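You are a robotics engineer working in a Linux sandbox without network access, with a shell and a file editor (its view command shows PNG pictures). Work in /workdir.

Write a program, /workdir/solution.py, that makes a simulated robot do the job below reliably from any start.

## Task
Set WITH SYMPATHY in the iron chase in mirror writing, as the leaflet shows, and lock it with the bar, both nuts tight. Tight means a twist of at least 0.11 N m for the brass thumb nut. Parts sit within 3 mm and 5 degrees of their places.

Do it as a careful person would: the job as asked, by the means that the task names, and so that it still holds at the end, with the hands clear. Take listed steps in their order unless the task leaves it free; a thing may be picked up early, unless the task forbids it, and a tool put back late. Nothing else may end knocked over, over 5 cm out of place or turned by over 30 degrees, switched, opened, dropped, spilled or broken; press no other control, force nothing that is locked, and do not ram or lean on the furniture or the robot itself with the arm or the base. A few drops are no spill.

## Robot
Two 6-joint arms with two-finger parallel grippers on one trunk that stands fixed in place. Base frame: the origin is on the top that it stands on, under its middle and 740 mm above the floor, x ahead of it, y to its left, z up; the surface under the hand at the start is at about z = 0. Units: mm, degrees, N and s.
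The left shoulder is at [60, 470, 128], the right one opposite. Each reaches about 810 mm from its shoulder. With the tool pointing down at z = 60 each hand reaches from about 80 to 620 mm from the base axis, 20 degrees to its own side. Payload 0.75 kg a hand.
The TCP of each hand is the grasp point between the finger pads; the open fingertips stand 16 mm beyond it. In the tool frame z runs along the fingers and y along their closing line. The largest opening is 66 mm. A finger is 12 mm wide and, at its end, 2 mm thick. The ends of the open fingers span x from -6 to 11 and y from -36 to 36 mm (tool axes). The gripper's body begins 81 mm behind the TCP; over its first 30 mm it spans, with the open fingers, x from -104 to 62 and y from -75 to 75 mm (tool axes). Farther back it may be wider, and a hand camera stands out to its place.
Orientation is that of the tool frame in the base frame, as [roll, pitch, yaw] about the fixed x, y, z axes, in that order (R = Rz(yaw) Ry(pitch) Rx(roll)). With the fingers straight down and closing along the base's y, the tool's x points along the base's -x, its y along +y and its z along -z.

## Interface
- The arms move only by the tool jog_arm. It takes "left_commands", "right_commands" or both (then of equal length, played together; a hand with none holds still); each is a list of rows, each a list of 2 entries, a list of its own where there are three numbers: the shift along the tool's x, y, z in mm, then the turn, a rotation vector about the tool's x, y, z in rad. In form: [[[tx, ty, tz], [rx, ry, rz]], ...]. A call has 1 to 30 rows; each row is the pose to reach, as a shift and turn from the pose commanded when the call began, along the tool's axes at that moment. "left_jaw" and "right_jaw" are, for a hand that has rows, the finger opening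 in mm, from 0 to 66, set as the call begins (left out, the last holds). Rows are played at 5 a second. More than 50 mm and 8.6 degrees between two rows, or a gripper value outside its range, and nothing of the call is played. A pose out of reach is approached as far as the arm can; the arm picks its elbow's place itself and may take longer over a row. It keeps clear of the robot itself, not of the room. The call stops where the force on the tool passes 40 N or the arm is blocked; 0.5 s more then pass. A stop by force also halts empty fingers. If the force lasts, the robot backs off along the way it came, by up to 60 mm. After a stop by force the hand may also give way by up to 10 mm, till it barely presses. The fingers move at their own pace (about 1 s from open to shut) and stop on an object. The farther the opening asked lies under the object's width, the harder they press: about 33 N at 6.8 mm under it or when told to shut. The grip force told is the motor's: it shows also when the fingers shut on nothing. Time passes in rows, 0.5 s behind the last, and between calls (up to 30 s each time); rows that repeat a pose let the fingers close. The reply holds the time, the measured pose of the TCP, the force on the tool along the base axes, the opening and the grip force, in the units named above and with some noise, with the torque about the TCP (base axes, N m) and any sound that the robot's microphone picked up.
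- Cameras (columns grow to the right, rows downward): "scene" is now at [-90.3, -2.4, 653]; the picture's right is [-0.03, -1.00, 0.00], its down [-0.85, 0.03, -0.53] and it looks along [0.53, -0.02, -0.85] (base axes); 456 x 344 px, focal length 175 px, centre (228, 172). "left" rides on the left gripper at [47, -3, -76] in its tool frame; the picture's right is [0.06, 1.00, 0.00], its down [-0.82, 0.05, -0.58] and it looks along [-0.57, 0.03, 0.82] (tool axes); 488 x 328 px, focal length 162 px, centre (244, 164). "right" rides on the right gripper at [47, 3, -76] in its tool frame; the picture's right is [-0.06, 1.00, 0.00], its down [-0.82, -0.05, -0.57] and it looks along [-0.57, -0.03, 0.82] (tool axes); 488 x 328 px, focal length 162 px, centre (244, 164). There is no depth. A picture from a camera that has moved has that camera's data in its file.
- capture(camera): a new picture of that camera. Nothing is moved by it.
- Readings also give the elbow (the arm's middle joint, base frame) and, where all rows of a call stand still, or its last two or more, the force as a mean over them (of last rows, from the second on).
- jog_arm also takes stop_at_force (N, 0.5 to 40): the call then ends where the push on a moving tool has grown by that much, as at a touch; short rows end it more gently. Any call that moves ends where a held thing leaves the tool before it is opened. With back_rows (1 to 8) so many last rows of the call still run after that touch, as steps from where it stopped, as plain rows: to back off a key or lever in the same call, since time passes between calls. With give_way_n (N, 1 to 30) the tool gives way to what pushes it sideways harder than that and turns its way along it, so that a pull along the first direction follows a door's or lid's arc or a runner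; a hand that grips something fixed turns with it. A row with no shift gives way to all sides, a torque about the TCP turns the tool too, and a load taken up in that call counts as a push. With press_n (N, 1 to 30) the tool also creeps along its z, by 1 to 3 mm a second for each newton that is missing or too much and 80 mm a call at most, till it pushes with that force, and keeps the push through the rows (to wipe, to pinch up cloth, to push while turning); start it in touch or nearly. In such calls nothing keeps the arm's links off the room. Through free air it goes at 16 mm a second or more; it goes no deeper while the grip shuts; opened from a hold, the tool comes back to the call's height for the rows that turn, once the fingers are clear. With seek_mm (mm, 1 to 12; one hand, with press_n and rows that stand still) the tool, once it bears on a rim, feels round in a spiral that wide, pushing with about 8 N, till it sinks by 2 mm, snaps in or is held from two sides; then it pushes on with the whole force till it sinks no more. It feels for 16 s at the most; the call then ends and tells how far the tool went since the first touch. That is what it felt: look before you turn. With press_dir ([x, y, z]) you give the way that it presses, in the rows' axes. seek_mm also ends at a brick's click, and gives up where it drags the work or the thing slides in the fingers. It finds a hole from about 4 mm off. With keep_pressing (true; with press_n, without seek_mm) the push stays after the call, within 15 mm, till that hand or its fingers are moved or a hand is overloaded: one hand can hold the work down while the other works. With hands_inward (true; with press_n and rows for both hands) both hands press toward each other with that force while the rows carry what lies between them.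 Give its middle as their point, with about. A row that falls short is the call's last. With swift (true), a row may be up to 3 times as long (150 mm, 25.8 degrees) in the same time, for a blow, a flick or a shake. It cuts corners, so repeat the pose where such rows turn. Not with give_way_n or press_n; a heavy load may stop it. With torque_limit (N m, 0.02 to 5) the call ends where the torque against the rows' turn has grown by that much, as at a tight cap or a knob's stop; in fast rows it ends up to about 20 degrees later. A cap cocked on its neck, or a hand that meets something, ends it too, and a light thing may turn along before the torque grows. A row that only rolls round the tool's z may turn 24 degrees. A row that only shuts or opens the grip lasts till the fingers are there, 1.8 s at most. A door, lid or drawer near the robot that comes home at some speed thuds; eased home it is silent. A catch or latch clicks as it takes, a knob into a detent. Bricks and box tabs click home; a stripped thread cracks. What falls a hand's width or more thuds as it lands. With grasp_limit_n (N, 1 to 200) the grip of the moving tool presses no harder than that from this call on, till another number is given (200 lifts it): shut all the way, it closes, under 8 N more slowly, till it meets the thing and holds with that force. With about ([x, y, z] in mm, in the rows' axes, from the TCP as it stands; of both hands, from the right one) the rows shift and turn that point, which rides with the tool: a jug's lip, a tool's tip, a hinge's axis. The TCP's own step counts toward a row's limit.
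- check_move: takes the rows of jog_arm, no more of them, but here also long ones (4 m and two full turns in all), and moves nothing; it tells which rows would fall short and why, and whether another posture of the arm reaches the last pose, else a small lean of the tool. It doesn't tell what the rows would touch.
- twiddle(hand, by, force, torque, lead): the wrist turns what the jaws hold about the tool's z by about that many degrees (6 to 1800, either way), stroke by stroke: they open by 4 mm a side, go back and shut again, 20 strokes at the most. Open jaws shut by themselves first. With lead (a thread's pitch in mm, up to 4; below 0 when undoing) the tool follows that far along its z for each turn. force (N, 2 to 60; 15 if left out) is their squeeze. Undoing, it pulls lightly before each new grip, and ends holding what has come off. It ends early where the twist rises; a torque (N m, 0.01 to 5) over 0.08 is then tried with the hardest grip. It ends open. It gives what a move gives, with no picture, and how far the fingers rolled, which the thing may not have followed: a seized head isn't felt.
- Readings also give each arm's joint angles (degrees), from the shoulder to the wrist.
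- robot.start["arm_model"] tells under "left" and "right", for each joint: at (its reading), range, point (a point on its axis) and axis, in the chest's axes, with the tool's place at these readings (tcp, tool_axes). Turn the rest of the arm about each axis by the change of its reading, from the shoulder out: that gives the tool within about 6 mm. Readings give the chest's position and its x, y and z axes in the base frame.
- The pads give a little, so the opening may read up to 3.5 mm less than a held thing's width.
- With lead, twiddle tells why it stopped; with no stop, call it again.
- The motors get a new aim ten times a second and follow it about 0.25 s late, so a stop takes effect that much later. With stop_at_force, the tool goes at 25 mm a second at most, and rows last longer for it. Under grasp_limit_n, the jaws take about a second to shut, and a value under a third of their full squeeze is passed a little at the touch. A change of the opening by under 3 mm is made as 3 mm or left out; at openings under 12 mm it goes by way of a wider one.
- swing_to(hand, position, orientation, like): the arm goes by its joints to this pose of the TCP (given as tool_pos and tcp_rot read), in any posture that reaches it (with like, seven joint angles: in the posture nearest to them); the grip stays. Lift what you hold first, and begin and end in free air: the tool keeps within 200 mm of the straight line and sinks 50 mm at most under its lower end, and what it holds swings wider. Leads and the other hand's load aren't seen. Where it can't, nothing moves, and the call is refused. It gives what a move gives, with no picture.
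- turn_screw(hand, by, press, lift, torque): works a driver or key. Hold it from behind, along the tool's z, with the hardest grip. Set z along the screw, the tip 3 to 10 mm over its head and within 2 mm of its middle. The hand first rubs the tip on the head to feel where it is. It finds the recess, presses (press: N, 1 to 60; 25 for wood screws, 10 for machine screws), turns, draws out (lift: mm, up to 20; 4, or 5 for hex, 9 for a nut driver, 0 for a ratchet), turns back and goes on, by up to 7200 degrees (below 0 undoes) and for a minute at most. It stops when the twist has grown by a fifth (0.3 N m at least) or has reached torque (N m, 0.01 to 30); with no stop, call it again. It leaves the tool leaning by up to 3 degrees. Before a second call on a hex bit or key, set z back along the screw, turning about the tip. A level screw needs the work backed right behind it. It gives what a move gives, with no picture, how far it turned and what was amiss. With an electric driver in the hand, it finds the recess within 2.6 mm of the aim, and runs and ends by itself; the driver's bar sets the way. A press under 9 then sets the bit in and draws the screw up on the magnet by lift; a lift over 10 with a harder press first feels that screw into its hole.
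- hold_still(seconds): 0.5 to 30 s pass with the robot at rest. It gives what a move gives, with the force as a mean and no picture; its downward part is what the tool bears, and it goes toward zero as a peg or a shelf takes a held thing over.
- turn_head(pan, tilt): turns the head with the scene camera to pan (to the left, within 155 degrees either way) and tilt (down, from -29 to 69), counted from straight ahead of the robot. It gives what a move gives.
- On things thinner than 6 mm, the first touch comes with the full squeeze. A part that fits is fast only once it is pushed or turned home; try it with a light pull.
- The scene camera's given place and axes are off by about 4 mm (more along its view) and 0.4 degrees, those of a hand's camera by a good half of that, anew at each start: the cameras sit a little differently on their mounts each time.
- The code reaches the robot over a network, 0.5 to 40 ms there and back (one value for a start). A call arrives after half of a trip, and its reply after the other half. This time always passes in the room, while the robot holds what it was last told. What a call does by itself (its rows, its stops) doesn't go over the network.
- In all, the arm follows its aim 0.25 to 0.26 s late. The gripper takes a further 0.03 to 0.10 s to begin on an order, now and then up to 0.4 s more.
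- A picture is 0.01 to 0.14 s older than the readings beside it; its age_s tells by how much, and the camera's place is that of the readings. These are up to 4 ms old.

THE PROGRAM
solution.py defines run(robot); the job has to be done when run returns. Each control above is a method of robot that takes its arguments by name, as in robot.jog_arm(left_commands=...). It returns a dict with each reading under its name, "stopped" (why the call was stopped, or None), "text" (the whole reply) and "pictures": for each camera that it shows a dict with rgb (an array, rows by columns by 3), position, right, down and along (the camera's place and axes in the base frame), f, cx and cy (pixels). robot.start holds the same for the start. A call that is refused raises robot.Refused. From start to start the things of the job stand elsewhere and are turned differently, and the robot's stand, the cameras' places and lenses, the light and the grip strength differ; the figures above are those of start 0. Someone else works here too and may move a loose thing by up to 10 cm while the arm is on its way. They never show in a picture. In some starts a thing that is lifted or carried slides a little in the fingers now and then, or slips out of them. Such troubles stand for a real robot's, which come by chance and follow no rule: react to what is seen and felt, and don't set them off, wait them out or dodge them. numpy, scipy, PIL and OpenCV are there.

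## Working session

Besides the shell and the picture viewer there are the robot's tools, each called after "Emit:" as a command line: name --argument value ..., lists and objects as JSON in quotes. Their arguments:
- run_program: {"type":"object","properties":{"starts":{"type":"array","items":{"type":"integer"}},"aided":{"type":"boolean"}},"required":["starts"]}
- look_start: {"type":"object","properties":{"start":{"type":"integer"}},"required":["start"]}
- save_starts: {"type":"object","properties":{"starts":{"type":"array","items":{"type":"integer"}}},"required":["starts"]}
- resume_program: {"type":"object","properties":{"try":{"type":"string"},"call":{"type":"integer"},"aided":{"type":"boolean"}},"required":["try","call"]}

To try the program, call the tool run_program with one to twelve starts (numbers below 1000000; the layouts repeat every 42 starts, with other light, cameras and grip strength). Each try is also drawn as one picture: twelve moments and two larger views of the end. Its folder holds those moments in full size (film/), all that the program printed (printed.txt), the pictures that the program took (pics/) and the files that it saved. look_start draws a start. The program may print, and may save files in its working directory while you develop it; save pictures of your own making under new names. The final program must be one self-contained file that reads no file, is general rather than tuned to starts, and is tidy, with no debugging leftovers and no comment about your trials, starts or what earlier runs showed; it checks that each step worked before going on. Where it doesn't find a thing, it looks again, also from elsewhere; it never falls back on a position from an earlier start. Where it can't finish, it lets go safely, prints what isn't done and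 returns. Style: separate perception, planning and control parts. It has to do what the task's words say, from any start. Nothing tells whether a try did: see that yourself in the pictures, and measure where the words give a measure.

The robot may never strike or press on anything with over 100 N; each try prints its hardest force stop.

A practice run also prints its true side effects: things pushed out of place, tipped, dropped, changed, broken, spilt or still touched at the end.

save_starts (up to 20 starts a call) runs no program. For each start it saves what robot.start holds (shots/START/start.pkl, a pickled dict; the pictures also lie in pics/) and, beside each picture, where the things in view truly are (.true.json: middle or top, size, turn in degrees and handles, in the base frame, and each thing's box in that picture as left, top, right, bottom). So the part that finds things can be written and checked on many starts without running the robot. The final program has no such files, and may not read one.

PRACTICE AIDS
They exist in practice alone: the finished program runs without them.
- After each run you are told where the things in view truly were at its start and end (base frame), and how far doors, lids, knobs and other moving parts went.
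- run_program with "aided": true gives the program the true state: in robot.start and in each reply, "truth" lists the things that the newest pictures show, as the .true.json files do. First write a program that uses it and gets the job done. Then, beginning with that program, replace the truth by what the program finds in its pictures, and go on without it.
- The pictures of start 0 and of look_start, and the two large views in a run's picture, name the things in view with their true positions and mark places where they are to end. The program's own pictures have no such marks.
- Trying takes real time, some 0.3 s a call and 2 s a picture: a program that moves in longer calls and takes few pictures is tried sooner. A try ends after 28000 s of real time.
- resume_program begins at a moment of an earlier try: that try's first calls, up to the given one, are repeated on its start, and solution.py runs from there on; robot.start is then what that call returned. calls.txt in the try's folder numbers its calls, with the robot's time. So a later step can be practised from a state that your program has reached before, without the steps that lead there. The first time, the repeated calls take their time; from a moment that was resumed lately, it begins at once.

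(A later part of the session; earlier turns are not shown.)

```bash
cd /workdir; sed -n 526,712p runs/053_start3057/dev.txt | cut -c1-200
```

```text
move 17 nut(-31.8,167.0,21.5) y-4 t0 m0.88 g107 v7F left cost 1.1 open 40 tilt 0 roll 0 direct
    pick 0.36777749094342 nut(-31.7,167.1,21.5) y-5 t0 m0.85 g23 v0?
    at t 725.6 [-0.4  0.2 -0.6 -0.2 -0.1 -0.3] F [-0.6, 0.8, 1.1] o 40.0 0.1
    shut t 727.9 [-0.2  0.1 -0.9 -0.3 -0.2 -0.3] F [1.2, -1.1, 0.3] o 24.4 33.2
    held m0.82 n50 4 [ 0.32  0.07  4.16  0.02 -0.82  0.01] 24.4
    chase True 1 25 32 32 m0.79 [-42.45   0.19] 0.20
    held m0.79 n48 0 [ 0.16  0.06 -0.27  0.02 -0.33  0.01] 24.4
    chase True 0 38 38 38 m0.86 [-42.43   0.2 ] 0.20
      settle [ 0.    0.    0.   -0.46 -0.36  0.3 ] [ 0.06  0.04  0.1  -0.73 -0.34  0.45] t 735.4 [-0.6  0.4  0.5  0.2  0.4 -0. ] F [1.1, 0.5, -0.3] o 24.4 32.7
      settle [ 0.    0.    0.    0.12 -0.16 -0.06] [-0.   -0.01 -0.06  0.06 -0.01 -0.02] t 737.1 [-0.3  0.2  0.9  0.1  0.3 -0. ] F [-1.2, 2.4, -0.5] o 24.4 33.3
    over t 737.1 [-0.3  0.2  0.9  0.1  0.3 -0. ] F [-1.2, 2.4, -0.5] o 24.4 33.3
    peck t 738.9 [ 0.5 -0.3 -4.5  0.2  0.1  0. ] F [-0.5, 0.4, 7.0] o 24.4 32.3
    held m0.81 n48 0 [ 0.11 -0.02 -0.15 -0.04 -0.55  0.01] 24.4
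    chase True 0 34 32 32 m0.82 [-42.41   0.21] 0.20
    holes [  0.3  -54.54  -4.2 ]
    range -165.0 165.0 [ -66.98   47.8    55.57   -3.71   76.58 -128.6 ]
    nut start TRUE[?]
      turn 292 tw -0.01 0.0 TRUE[111.0,48.0,0] None t 745.8 [0. 0. 0. 0. 0. 0.] F [1.0, -2.6, -0.7] o 24.4 33.5
    back t 752.4 [-1.   0.3 -1.8  0.1  0.2  0.1] F [2.7, -6.6, -0.3] o 35.4 0.1
    shut TRUE[112.0,48.0,0] t 754.5 [ 0.1  0.8 -1.7  0.1  0.2  0.3] F [-1.5, 1.1, 0.2] o 24.4 33.1
      turn 621 tw 0.01 0.03 TRUE[142.0,47.0,0] None t 759.0 [0. 0. 0. 0. 0. 0.] F [2.4, -6.8, -0.6] o 24.4 33.0
    back t 765.6 [-0.6  0.  -1.   0.1  0.2  0.1] F [1.3, -4.9, -0.6] o 35.4 0.2
    shut TRUE[142.0,47.0,0] t 767.6 [-0.6 -0.1 -0.8 -0.   0.1  0.2] F [0.4, -1.1, 0.3] o 24.4 32.6
      turn 951 tw 0.01 0.04 TRUE[172.0,46.0,0] None t 772.4 [0. 0. 0. 0. 0. 0.] F [3.3, -7.1, -3.4] o 24.4 32.6
    back t 779.0 [ 0.2  0.1 -0.7 -0.   0.2  0. ] F [3.0, -4.3, -0.4] o 35.4 0.0
    shut TRUE[172.0,46.0,0] t 781.0 [-0.3 -0.2 -0.6 -0.   0.1 -0.1] F [-1.0, 1.2, -0.4] o 24.4 33.2
      turn 1280 tw 0.01 0.04 TRUE[-158.0,45.0,0] None t 785.5 [0. 0. 0. 0. 0. 0.] F [1.8, -6.5, -1.6] o 24.4 32.9
    back t 792.2 [-0.7  0.2 -1.   0.2  0.1  0.1] F [1.6, -6.1, 0.2] o 35.4 0.0
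    shut TRUE[-158.0,45.0,0] t 794.3 [-0.5  0.2 -1.4  0.2 -0.   0.3] F [0.0, -0.7, -0.4] o 24.4 33.1
      turn 1610 tw -0.00 0.0 TRUE[-128.0,44.0,0] None t 798.8 [0. 0. 0. 0. 0. 0.] F [3.3, -7.8, -1.3] o 24.4 33.1
    back t 805.4 [-0.6  0.3 -1.6  0.2  0.1 -0.1] F [2.7, -4.0, -2.0] o 35.4 0.1
    shut TRUE[-128.0,44.0,0] t 807.5 [-0.7  0.  -1.8  0.1 -0.  -0.2] F [1.5, -3.0, -0.2] o 24.4 33.2
      turn 1939 tw -0.00 -0.01 TRUE[-98.0,43.0,0] None t 812.0 [0. 0. 0. 0. 0. 0.] F [2.8, -5.7, -4.4] o 24.4 33.2
    back t 818.8 [-1.1  0.  -1.2  0.2  0.1  0. ] F [2.8, -5.8, -0.7] o 35.4 0.1
    shut TRUE[-98.0,43.0,0] t 820.8 [-1.   0.4 -1.   0.2  0.1  0.1] F [-0.8, 2.2, 0.1] o 24.4 32.9
      turn 2052 tw 0.01 0.04 TRUE[149.0,43.0,0] None t 823.0 [0. 0. 0. 0. 0. 0.] F [-1.3, 3.6, -0.5] o 24.4 32.8
      turn 2062 tw -0.02 0.0 TRUE[140.0,43.0,0] None t 823.9 [0. 0. 0. 0. 0. 0.] F [0.6, -1.2, -2.9] o 24.4 32.3
      turn 2071 tw -0.01 0.0 TRUE[130.0,43.0,0] None t 824.8 [0. 0. 0. 0. 0. 0.] F [-0.5, 0.8, -4.8] o 24.4 33.3
      turn 2081 tw -0.02 0.0 TRUE[120.0,43.0,0] None t 825.8 [0. 0. 0. 0. 0. 0.] F [0.3, 1.5, -0.3] o 24.4 33.5
      turn 2091 tw 0.02 0.05 TRUE[110.0,43.0,0] None t 826.7 [0. 0. 0. 0. 0. 0.] F [-2.7, 5.2, -0.4] o 24.4 33.0
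      turn 2100 tw 0.02 0.06 TRUE[100.0,43.0,0] None t 827.6 [0. 0. 0. 0. 0. 0.] F [-0.9, 1.8, -4.3] o 24.4 33.1
      turn 2110 tw -0.01 0.01 TRUE[91.0,43.0,0] None t 828.5 [0. 0. 0. 0. 0. 0.] F [-0.9, 0.6, -3.5] o 24.4 33.2
      turn 2120 tw 0.01 0.02 TRUE[81.0,43.0,0] None t 829.5 [0. 0. 0. 0. 0. 0.] F [0.9, -2.5, -0.8] o 24.4 33.4
      turn 2129 tw 0.04 0.06 TRUE[71.0,43.0,0] None t 830.4 [0. 0. 0. 0. 0. 0.] F [1.4, -5.0, -0.6] o 24.4 32.2
      turn 2139 tw -0.02 0.02 TRUE[62.0,43.0,0] None t 831.3 [0. 0. 0. 0. 0. 0.] F [1.3, -4.6, -0.6] o 24.4 32.9
      turn 2149 tw 0.04 0.09 TRUE[52.0,43.0,0] None t 832.2 [0. 0. 0. 0. 0. 0.] F [0.6, -1.7, -5.4] o 24.4 33.4
      turn 2158 tw 0.05 0.04 TRUE[43.0,42.0,0] None t 833.1 [0. 0. 0. 0. 0. 0.] F [1.7, -6.0, 0.5] o 24.4 33.2
      turn 2162 tw 0.03 0.07 TRUE[39.0,42.0,0] None t 834.1 [0. 0. 0. 0. 0. 0.] F [0.7, -3.6, 0.4] o 24.4 32.4
      turn 2170 tw 0.12 0.15 TRUE[30.0,42.0,0] None t 835.0 [0. 0. 0. 0. 0. 0.] F [2.1, -7.1, 1.3] o 24.4 32.9
      turn 2173 tw 0.15 0.18 TRUE[27.0,42.0,0] None t 835.9 [0. 0. 0. 0. 0. 0.] F [2.1, -5.8, -0.2] o 24.4 33.1
      turn 2176 tw 0.16 0.2 TRUE[25.0,42.0,0] None t 836.8 [0. 0. 0. 0. 0. 0.] F [-0.9, 0.6, -8.4] o 24.4 33.2
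      turn 2178 tw 0.25 0.27 TRUE[23.0,42.0,0] None t 837.8 [0. 0. 0. 0. 0. 0.] F [0.4, -1.7, -2.6] o 24.4 33.1
    chase True 1 9 20 15 m0.71 [-41.93   0.9 ] -0.09
    nut 0.4086221295258021 [-0.03  0.01  1.85 -0.   -0.    0.  ]
search nut [-89.51 -54.02  42.8 ]
  view left [-81.14 -46.51 120.67] True 45 [ 0.06  0.16  0.56 -0.02  0.19 -0.01]
  view left [-81.22 -46.41 119.82] True 45 [ 0.18 -0.02  0.22 -0.08  0.11 -0.08]
  view right [-81.39 -73.26 119.83] True 31 [ 0.37  0.59 -0.3  -0.14 -0.21  0.05]
    chase True 1 42 66 65 m0.90 [-42.73   0.71] -0.38
    chase True 0 25 25 24 m0.78 [-42.73   0.73] -0.39
     stances 55 18
   seed nut [-88.31 -52.82  23.  ] 0.65 nut(-91.1,-54.0,42.0) y4 t1 m0.81 g55 v3 True
bench 
    chase(-42.7,0.7,20.3) y-0 t0 m0.93 g547 v7F 
    bar(-90.0,0.9,24.8) y-1 t0 m0.90 g36 v1F 
    nut(121.7,83.1,21.5) y-3 t0 m0.87 g112 v7F 
    strip(-27.8,0.6,23.7) y-1 t0 m0.73 g28 v1F 
    H(-4.7,29.8,28.8) y-90 t0 m0.79 g40 v1F 
    T(-48.5,33.0,28.8) y-91 t0 m0.82 g30 v1F 
    T(-5.0,9.2,28.8) y-91 t0 m0.82 g29 v1F 
    P(-48.8,-9.7,28.8) y-90 t0 m0.70 g29 v1F 
    Y(-48.1,76.0,28.8) y-90 t0 m0.92 g38 v1F 
    M(-49.0,-32.8,28.8) y-90 t0 m0.76 g40 v1F 
    H(-48.3,53.6,28.8) y-91 t0 m0.81 g36 v1F 
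    Y(-49.2,-56.9,28.8) y-90 t0 m0.78 g33 v1F 
    W(-5.3,-26.7,28.8) y-90 t0 m0.86 g49 v1F 
    butterfly(-4.5,64.1,28.8) y-90 t0 m0.92 g48 v1F 
    I(-5.1,-6.5,28.8) y-90 t0 m0.83 g24 v1F 
    S(-49.3,-76.0,28.8) y-91 t0 m0.75 g29 v1F 
    A(-48.6,11.9,28.8) y-91 t0 m0.83 g36 v1F 
    butterfly(-5.6,-63.0,28.8) y-91 t0 m0.60 g75 v4F 
    strip(-73.2,0.6,23.7) y-1 t0 m0.71 g45 v4F 
    nut(-91.1,-54.0,42.0) y4 t1 m0.81 g55 v3
trouble the nut is not on its stud
TROUBLE the nut is not on its stud
    chase True 0 22 21 21 m0.77 [-42.73   0.74] -0.39
    nut 0.819710936708089 [-0.12  0.06 -0.48 -0.   -0.   -0.  ]
    at t 856.1 [ 0.4 -0.1  0.8  0.   0.  -0. ] F [0.3, 0.5, 1.5] o 39.4 0.1
    range -165.0 165.0 [ 65.98  41.41  67.09   0.86  73.76 154.95]
    nut start TRUE[22.0,42.0,0]
      turn 2775 tw 0.21 0.26 TRUE[20.0,42.0,0] None t 860.1 [0. 0. 0. 0. 0. 0.] F [-1.3, -4.1, 9.2] o 25.1 33.4
    back t 866.7 [-0.   0.6 -0.9  0.2 -0.  -0.2] F [1.9, 5.6, -0.5] o 34.9 0.1
    shut TRUE[20.0,42.0,0] t 868.8 [ 0.8 -0.  -0.7  0.2 -0.1 -0.3] F [-0.7, -2.7, 0.8] o 25.1 32.8
      turn 2785 tw 0.12 0.15 TRUE[20.0,42.0,0] None t 869.7 [0. 0. 0. 0. 0. 0.] F [-0.9, -1.8, 0.4] o 24.6 33.4
      turn 2788 tw 0.15 0.17 TRUE[20.0,42.0,0] None t 870.6 [0. 0. 0. 0. 0. 0.] F [0.6, 0.9, -1.0] o 24.4 33.4
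      turn 2790 tw 0.21 0.25 TRUE[20.0,42.0,0] None t 871.5 [0. 0. 0. 0. 0. 0.] F [2.1, 2.5, -2.6] o 24.4 33.1
      turn 2793 tw 0.26 0.29 TRUE[19.0,42.0,0] None t 872.5 [0. 0. 0. 0. 0. 0.] F [-0.5, -1.2, -8.0] o 24.4 33.0
    chase True 0 25 24 24 m0.77 [-42.65   0.75] -0.40
    nut 0.7637872884124403 [-0.01 -0.03  0.54  0.   -0.    0.  ]
HOME 17 nut [ 0.  0.  0. -0. -0.  0.] t 877.0 cpu 37
move 18 nut(121.7,83.1,21.5) y-3 t0 m0.87 g112 v7F left cost 0.7 open 40 tilt 0 roll 0 direct
    pick 0.4658770715111072 nut(121.9,83.3,21.5) y-4 t0 m0.83 g22 v0?
      settle [ 0.    0.    0.   -0.33 -0.21  0.19] [ 0.02  0.01  0.17 -0.34 -0.57  0.01] t 886.8 [ 0.5 -0.2 -0.7 -0.6  0.   0.2] F [3.6, -4.0, 0.2] o 40.0 0.1
    at t 888.8 [-1.7  0.3  0.  -0.  -0.1  0.1] F [-0.4, 0.0, 2.5] o 40.0 0.2
      settle [ 0.    0.    0.    0.27 -0.4  -0.02] [-0.03  0.05  0.19  0.42 -0.43 -0.02] t 890.6 [-0.6  0.8 -1.4  0.2 -0.5 -0.1] F [5.1, -3.8, -0.1] o 40.0 0.1
      settle [ 0.    0.    0.   -0.08 -0.26 -0.05] [-0.15  0.02 -0.01 -0.02 -0.15 -0.14] t 892.3 [-1.1 -0.6 -1.5  0.  -0.6 -0.1] F [3.5, -2.5, 0.3] o 40.0 0.0
      settle [ 0.    0.   -0.31  0.33  0.33 -0.17] [-0.01 -0.05  0.19  0.02  0.   -0.02] t 894.0 [-1.8 -0.1 -2.   0.1 -0.5 -0.1] F [4.5, -4.0, -0.1] o 40.0 0.0
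      settle [ 0.    0.   -0.41  0.36  0.23 -0.18] [-0.02 -0.05  0.02  0.46  0.12 -0.15] t 895.7 [-1.2  1.2 -1.7  0.5 -0.7 -0.1] F [-0.1, 0.3, -0.7] o 40.0 0.0
      settle [ 0.    0.   -0.34 -0.04  0.   -0.07] [-0.   -0.04 -0.42  0.04  0.1  -0.02] t 897.5 [ 0.2  0.1  0.9  0.3 -1.  -0.1] F [3.5, -2.6, 0.4] o 40.0 0.1
    shut t 899.5 [ 0.1  0.2  0.9  0.3 -1.  -0.1] F [2.8, -3.2, 0.1] o 24.4 33.2
    held m0.71 n47 0 [1.02 0.02 0.88 0.01 0.24 0.  ] 24.4
    chase True 0 35 38 38 m0.86 [-42.72   0.67] -0.40
    held m0.78 n47 0 [ 0.18 -0.01 -0.1  -0.    0.74  0.01] 24.4
    chase True 0 24 28 28 m0.79 [-42.77   0.65] -0.41
      settle [-0.36  0.    0.39  0.9  -0.78 -0.8 ] [-0.38 -0.04  0.53  0.96 -0.97 -0.79] t 909.5 [-0.1  0.1 -0.1 -0.4 -0.3 -0.1] F [-0.2, 0.2, -0.7] o 24.4 33.1
    over t 909.5 [-0.1  0.1 -0.1 -0.4 -0.3 -0.1] F [-0.2, 0.2, -0.7] o 24.4 33.1
    peck t 911.1 [-0.5 -0.2 -3.2 -0.2 -0.1  0. ] F [0.6, -0.2, 5.5] o 24.4 33.0
    held m0.87 n47 0 [0.19 0.05 0.05 0.01 0.41 0.01] 24.4
    chase True 0 23 25 25 m0.85 [-42.83   0.67] -0.40
    holes [-0.15 54.91 -3.24]
    range -165.0 165.0 [-61.69  29.55  86.28  -2.71  64.52 -92.97]
    nut start TRUE[?]
      turn 257 tw -0.04 0.02 TRUE[-6.0,48.0,0] None t 916.4 [0. 0. 0. 0. 0. 0.] F [2.7, -4.5, -1.0] o 24.4 33.1
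    back t 923.0 [-0.2  0.   1.4  0.  -0.1  0.2] F [1.7, -3.5, -0.9] o 35.4 0.2
    shut TRUE[-5.0,48.0,0] t 925.1 [ 0.   0.2  1.5  0.  -0.1  0.3] F [2.0, -2.6, -0.2] o 24.4 33.4
      turn 587 tw -0.01 -0.01 TRUE[25.0,47.0,0] None t 929.6 [0. 0. 0. 0. 0. 0.] F [2.8, -6.0, -0.4] o 24.4 32.7
    back t 936.2 [-0.6 -0.1  0.8  0.  -0.1 -0.1] F [1.5, -2.6, -0.6] o 35.4 0.0
    shut TRUE[26.0,47.0,0] t 938.3 [ 0.   0.3  1.2 -0.1 -0.2  0. ] F [1.4, -3.2, 0.1] o 24.4 33.7
      turn 917 tw -0.01 0.0 TRUE[56.0,46.0,0] None t 942.8 [0. 0. 0. 0. 0. 0.] F [1.9, -3.6, 0.4] o 24.4 32.8
    back t 949.4 [-0.8  0.5  1.2 -0.1 -0.2 -0.1] F [2.7, -5.0, -1.3] o 35.4 0.0
    shut TRUE[56.0,46.0,0] t 951.5 [-0.1  0.7  1.3 -0.  -0.3  0. ] F [0.7, 0.4, -0.8] o 24.4 33.1
      turn 1247 tw -0.01 0.05 TRUE[86.0,45.0,0] None t 956.0 [0. 0. 0. 0. 0. 0.] F [1.6, -2.2, -1.7] o 24.4 33.3
    back t 962.6 [-0.2  0.   0.7 -0.1 -0.2  0. ] F [2.3, -4.3, -1.1] o 35.4 0.2
    shut TRUE[86.0,45.0,0] t 964.8 [-0.1  0.2  0.7 -0.  -0.3  0. ] F [1.6, -3.6, -0.9] o 24.4 32.7
      turn 1577 tw -0.03 -0.01 TRUE[116.0,44.0,0] None t 969.4 [0. 0. 0. 0. 0. 0.] F [3.2, -4.8, 0.6] o 24.4 32.5
    back t 976.0 [-0.5 -1.   1.3  0.  -0.2 -0.3] F [2.4, -4.1, -0.4] o 35.4 0.1
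    shut TRUE[117.0,44.0,0] t 978.0 [ 0.2 -0.8  1.2 -0.  -0.3  0. ] F [1.8, -1.4, 0.3] o 24.4 32.8
      turn 1907 tw 0.03 0.05 TRUE[147.0,43.0,0] None t 982.6 [0. 0. 0. 0. 0. 0.] F [3.9, -6.8, -2.4] o 24.4 32.5
    back t 989.1 [-0.  -0.5  0.9  0.  -0.2 -0.1] F [2.2, -3.5, 1.0] o 35.4 0.1
    shut TRUE[147.0,43.0,0] t 991.6 [ 0.1 -0.6  0.9 -0.  -0.3 -0. ] F [1.4, -3.4, -0.3] o 24.4 33.2
      turn 2052 tw 0.01 0.05 TRUE[3.0,43.0,0] None t 994.1 [0. 0. 0. 0. 0. 0.] F [-1.3, 3.6, 0.3] o 24.4 33.0
      turn 2061 tw 0.03 0.07 TRUE[-7.0,43.0,0] None t 995.0 [0. 0. 0. 0. 0. 0.] F [-1.0, 2.3, 0.6] o 24.4 32.8
      turn 2071 tw -0.01 0.04 TRUE[-17.0,43.0,0] None t 996.0 [0. 0. 0. 0. 0. 0.] F [0.8, -0.2, 3.9] o 24.4 32.9
      turn 2081 tw 0.00 0.02 TRUE[-27.0,43.0,0] None t 996.9 [0. 0. 0. 0. 0. 0.] F [-0.5, 2.8, 5.0] o 24.4 33.0
      turn 2090 tw 0.02 0.04 TRUE[-36.0,43.0,0] None t 997.8 [0. 0. 0. 0. 0. 0.] F [-0.9, 1.7, 5.6] o 24.4 32.9
      turn 2100 tw -0.01 0.04 TRUE[-46.0,43.0,0] None t 998.7 [0. 0. 0. 0. 0. 0.] F [0.1, -1.5, 5.1] o 24.4 32.9
      turn 2110 tw -0.01 0.02 TRUE[-56.0,43.0,0] None t 999.6 [0. 0. 0. 0. 0. 0.] F [1.7, -3.6, 3.1] o 24.4 32.8
      turn 2119 tw 0.01 0.03 TRUE[-65.0,43.0,0] None t 1000.6 [0. 0. 0. 0. 0. 0.] F [2.6, -3.4, 1.5] o 24.4 33.1
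      turn 2128 tw 0.02 0.03 TRUE[-75.0,43.0,0] None t 1001.5 [0. 0. 0. 0. 0. 0.] F [2.5, -2.7, 4.3] o 24.4 33.4
      turn 2138 tw -0.02 0.01 TRUE[-84.0,43.0,0] None t 1002.6 [0. 0. 0. 0. 0. 0.] F [3.9, -5.5, 1.9] o 24.4 32.7
      turn 2148 tw -0.02 0.01 TRUE[-94.0,43.0,0] None t 1003.5 [0. 0. 0. 0. 0. 0.] F [2.1, -4.2, 2.6] o 24.4 33.1
      turn 2157 tw 0.02 0.06 TRUE[-104.0,43.0,0] None t 1004.5 [0. 0. 0. 0. 0. 0.] F [1.1, -2.7, -1.3] o 24.4 33.4
      turn 2167 tw -0.01 0.02 TRUE[-113.0,42.0,0] None t 1005.4 [0. 0. 0. 0. 0. 0.] F [3.7, -4.8, -0.8] o 24.4 32.7
      turn 2176 tw 0.07 0.1 TRUE[-122.0,42.0,0] None t 1006.3 [0. 0. 0. 0. 0. 0.] F [3.0, -6.2, -0.8] o 24.4 32.6
      turn 2179 tw 0.16 0.19 TRUE[-125.0,42.0,0] None t 1007.2 [0. 0. 0. 0. 0. 0.] F [1.2, -1.9, 4.0] o 24.4 32.9
      turn 2182 tw 0.14 0.18 TRUE[-128.0,42.0,0] None t 1008.2 [0. 0. 0. 0. 0. 0.] F [1.1, -1.5, 2.3] o 24.4 32.8
      turn 2184 tw 0.23 0.24 TRUE[-130.0,42.0,0] None t 1009.1 [0. 0. 0. 0. 0. 0.] F [1.3, -3.6, 3.4] o 24.4 32.8
      turn 2186 tw 0.24 0.26 TRUE[-132.0,42.0,0] None t 1010.0 [0. 0. 0. 0. 0. 0.] F [0.2, -0.2, 1.9] o 24.4 32.8
    chase True 0 38 39 39 m0.83 [-42.81   0.72] -0.40
    nut 0.7320192215675819 [-0.04  0.07 -0.03 -0.   -0.    0.  ]
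HOME 18 nut [ 0. -0.  0. -0.  0.  0.] t 1014.5 cpu 38
  view left [-35.34   9.73  90.9 ] True 45 [ 0.11  0.64  0.49 -0.07  0.2  -0.02]
  view left [-34.06  39.02  90.15] True 45 [-0.29  0.1   0.1  -0.03  0.07 -0.01]
  view left [-5.2   9.76 89.75] True 45 [-0.51 -0.28  0.12 -0.01 -0.14 -0.  ]
    chase True 0 43 45 45 m0.83 [-42.76   0.74] -0.41
    chase True 0 34 35 36 m0.78 [-42.75   0.74] -0.42
    chase True 1 12 32 32 m0.85 [-43.64   0.48] -0.48
    home 0 butterfly(-6.5,-63.0,28.8) y-91 t0 m0.80 g80 v3F? l0.94 [-0.    0.84 -0.  ] [0.1  0.91 0.  ]
    home 1 W(-6.2,-26.8,28.8) y-90 t0 m0.75 g84 v3F? l1.26 [ 0.04  0.2  -0.  ] [0.23 0.39 0.  ]
    home 2 I(-6.0,-6.2,28.8) y-90 t0 m0.69 g30 v3F? l1.30 [ 0.11  0.41 -0.  ] [0.18 0.59 0.  ]
    home 3 T(-5.9,9.3,28.8) y-91 t0 m0.78 g58 v3F? l1.18 [-0.01  0.37 -0.  ] [0.26 0.8  0.  ]
    home 4 H(-5.6,29.7,28.8) y-90 t0 m0.72 g76 v3F? l1.19 [ 0.24  0.44 -0.  ] [0.24 0.44 0.  ]
    home 5 butterfly(-5.4,64.0,28.8) y-91 t0 m0.91 g99 v3F? l0.92 [ 0.15  1.51 -0.  ] [0.19 1.53 0.  ]
    home 7 S(-50.2,-76.1,28.8) y-91 t0 m0.67 g70 v3F? l1.21 [ 0.4   0.52 -0.  ] [0.63 0.91 0.  ]
    home 8 Y(-50.2,-57.1,28.8) y-90 t0 m0.76 g81 v3F? l1.18 [ 0.34  0.08 -0.  ] [0.5  0.31 0.  ]
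    home 9 M(-49.9,-32.9,28.8) y-91 t0 m0.74 g113 v3F? l1.28 [ 0.42  0.27 -0.  ] [0.47 0.33 0.  ]
    home 10 P(-49.7,-10.1,28.8) y-91 t0 m0.65 g61 v3F? l1.31 [ 0.44 -0.28 -0.  ] [ 0.5  -0.19  0.  ]
    home 11 A(-49.4,11.9,28.8) y-91 t0 m0.76 g74 v3F? l1.16 [ 0.43  0.29 -0.  ] [0.72 0.68 0.  ]
    home 12 T(-49.3,33.0,28.8) y-91 t0 m0.76 g65 v3F? l1.21 [ 0.46  0.39 -0.  ] [0.63 0.66 0.  ]
    home 13 H(-49.1,53.6,28.8) y-91 t0 m0.70 g76 v3F? l1.24 [ 0.5   0.52 -0.  ] [0.62 0.68 0.  ]
    home 14 Y(-48.9,76.0,28.8) y-91 t0 m0.85 g86 v3F? l1.18 [ 0.53  1.52 -0.  ] [0.59 1.62 0.  ]
    home 17 nut(-91.2,-53.4,42.9) y-5 t0 m0.87 g78 v3 l1.00 [0.35 0.68 0.03] [0.42 0.68 0.11]
    home 18 nut(-90.4,56.2,43.0) y0 t1 m0.86 g62 v2 l1.00 [ 0.11  0.17 -0.22] [0.51 0.43 0.56]
```

```bash
cd /workdir; grep -n "def " src/80_job.py | head -120; wc -l src/*
```

```text
9:    def __init__(self, robot):
16:    def _find_mat(robot):
26:    def _go(self, arm, goal, **options):
38:    def park(self, arm):
43:    def travel(self, arm, goal, jaw=None):
50:    def back_off(self, arm):
64:    def observe(self, stations):
80:    def calibrate(self):
90:    def survey(self, low, high, views=()):
116:    def take_stock(self):
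132:    def study(self, part):
156:    def search(self, shape, place):
166:    def lose(self, part, place):
170:    def confirm(self, part, view, read):
184:    def find_again(self, part, view, expected):
198:    def check_chase(self, view):
209:    def view_chase(self, seen):
219:    def find_chase(self):
233:    def __init__(self, scout):
237:    def offset(self, part, index):
243:    def strays(self, part, index):
249:    def is_placed(self, part, index):
256:    def is_packed(self, strip, index):
259:    def is_followed(self, index):
264:    def mark_set(self, part, index):
269:    def enclose(self, arm, goal):
278:    def take(self, move):
300:    def check_load(self, arm):
317:    def let_go(self, arm, aside=()):
326:    def check_rest(self, arm, part, expected):
333:    def lay_down(self, arm, target, rest):
351:    def _tool(self, arm, target, x, y, z, roll=0.0):
355:    def _aim(self, arm):
359:    def _bring(self, arm, target, *offset, limit=6.0):
368:    def set_block(self, arm, index, target):
387:    def _close_row(self, arm, target, gap):
404:    def set_strip(self, arm, index, target):
424:    def push_strip(self, part, index):
447:    def _peck(self, arm, target, aside, above, holes):
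460:    def thread_on(self, arm, target, holes):
475:    def set_bar(self, arm, target):
485:    def set_nut(self, arm, index, target):
491:    def resume_nut(self, nut, index):
505:    def _nut_height(self, arm, index):
517:    def _grip_nut(self, arm):
523:    def _hold_nut(self, index, yaw):
529:    def _swivel(self, arm, index, angle, **options):
537:    def _stroke(self, arm, index, end):
551:    def turn_nut(self, arm, index):
575:    def strangers(self, index):
580:    def fill(self, index):
604:    def carry(self, move, index, wanted=None):
636:    def put_back(self, arm):
654:    def empty_hand(self, arm):
665:    def look_for(self, shape, index):
680:    def is_home(self, index, views):
697:    def faults(self):
707:    def mend(self):
723:    def work(self):
744:    def empty_hands(self):
749:    def stand_clear(self):
757:def run(robot):
    96 src/10_geometry.py
   277 src/20_shapes.py
   342 src/30_camera.py
   506 src/40_parts.py
    63 src/50_chain.py
   337 src/60_plan.py
   205 src/70_arm.py
   773 src/80_job.py
  2599 total
```

```bash
cd /workdir; cat dev/build.sh; dev/build.sh final; python3 dev/unused.py; echo "dev lines: $(grep -c '#dev' solution.py)"; awk 'length>120' solution.py | wc -l; grep -n -E "\b(hide|true_nut|say|rep|truth|pickle|open\(|np\.load|imread|imwrite|\.save)\b" solution.py | head; grep -n "^import\|^from" solution.py; grep -n "print(" solution.py; wc -l solution.py; md5sum solution.py; python3 -m pyflakes solution.py 2>/dev/null | head; cp solution.py tmp/final_054.py
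```

```text
#!/bin/bash
# build.sh [extra python line] : dev build; build.sh final : tidy build
cd /workdir
cat src/*.py dev/devhead.py > dev/sol.py
if [ "$1" = final ]; then cat src/*.py | grep -v '#dev$' > solution.py
elif [ -f "$1" ]; then cat dev/sol.py "$1" > solution.py
else (cat dev/sol.py; echo "$1") > solution.py; fi
python3 -c "import ast;ast.parse(open('solution.py').read())"; python3 -m pyflakes solution.py 2>/dev/null | head
unused import numpy
undefined set()
dev lines: 0
0
1907:        A strip in the chase is kept, as the type may hide it."""
6:import collections
7:import contextlib
8:import copy
9:import functools
10:import itertools
12:import cv2
13:import numpy as np
14:from scipy import ndimage
15:from scipy.spatial.transform import Rotation
2360:            print(f'A nut is tightened to {max(twists):.2f} N m.')
2520:                print(f'Trying again: {trouble}.')
2540:        print(f'Nothing is set: {trouble}.')
2547:        print(f'Stopped: {error}.')
2550:    print('Not in place: ' + ', '.join(SLOTS[index].shape.name for index in undone) if undone else 'Set and locked.')
2550 solution.py
ade0bbb886e6e7b53f0906528ae16eeb  solution.py
```

```bash
cd /workdir; grep -n "#" solution.py | cut -c1-160 | head -80; grep -n -i -E "start [0-9]|trial|earlier run|debug|todo" solution.py | head
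```

```text
21:# ======================================================================================================
22:# Shapes
23:# ======================================================================================================
106:# Sizes are those of the outlines in a picture; the rounded edges make the wood a little larger than that.
112:# The mirrored glyphs as x, y pairs, clockwise, holes counter-clockwise; of a symmetric one the right half.
129:# The chase's x axis points to its closed wall; heights count from its middle.
248:# The posture in which an arm waits: waist, shoulder, elbow, forearm roll, wrist pitch and wrist roll.
251:# A finger's outline as the hand camera sees it, in tool axes; y counts from the half opening.
376:# ======================================================================================================
377:# Perception: cameras and the mat
378:# ======================================================================================================
716:# ======================================================================================================
717:# Perception: the parts
718:# ======================================================================================================
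853:    # Each face's corners, in the order in which they run round it as seen from outside.
1217:# ======================================================================================================
1218:# Planning
1219:# ======================================================================================================
1617:# ======================================================================================================
1618:# Control
1619:# ======================================================================================================
1623:# A strip looks square, but its sides are 13 and 14 mm apart. A grip that reads less than this is across the 13.
1625:# Twists on a nut in N m. It needs 0.11; for the noise in their measure it is given FIRM once, or SNUG in three grips.
```

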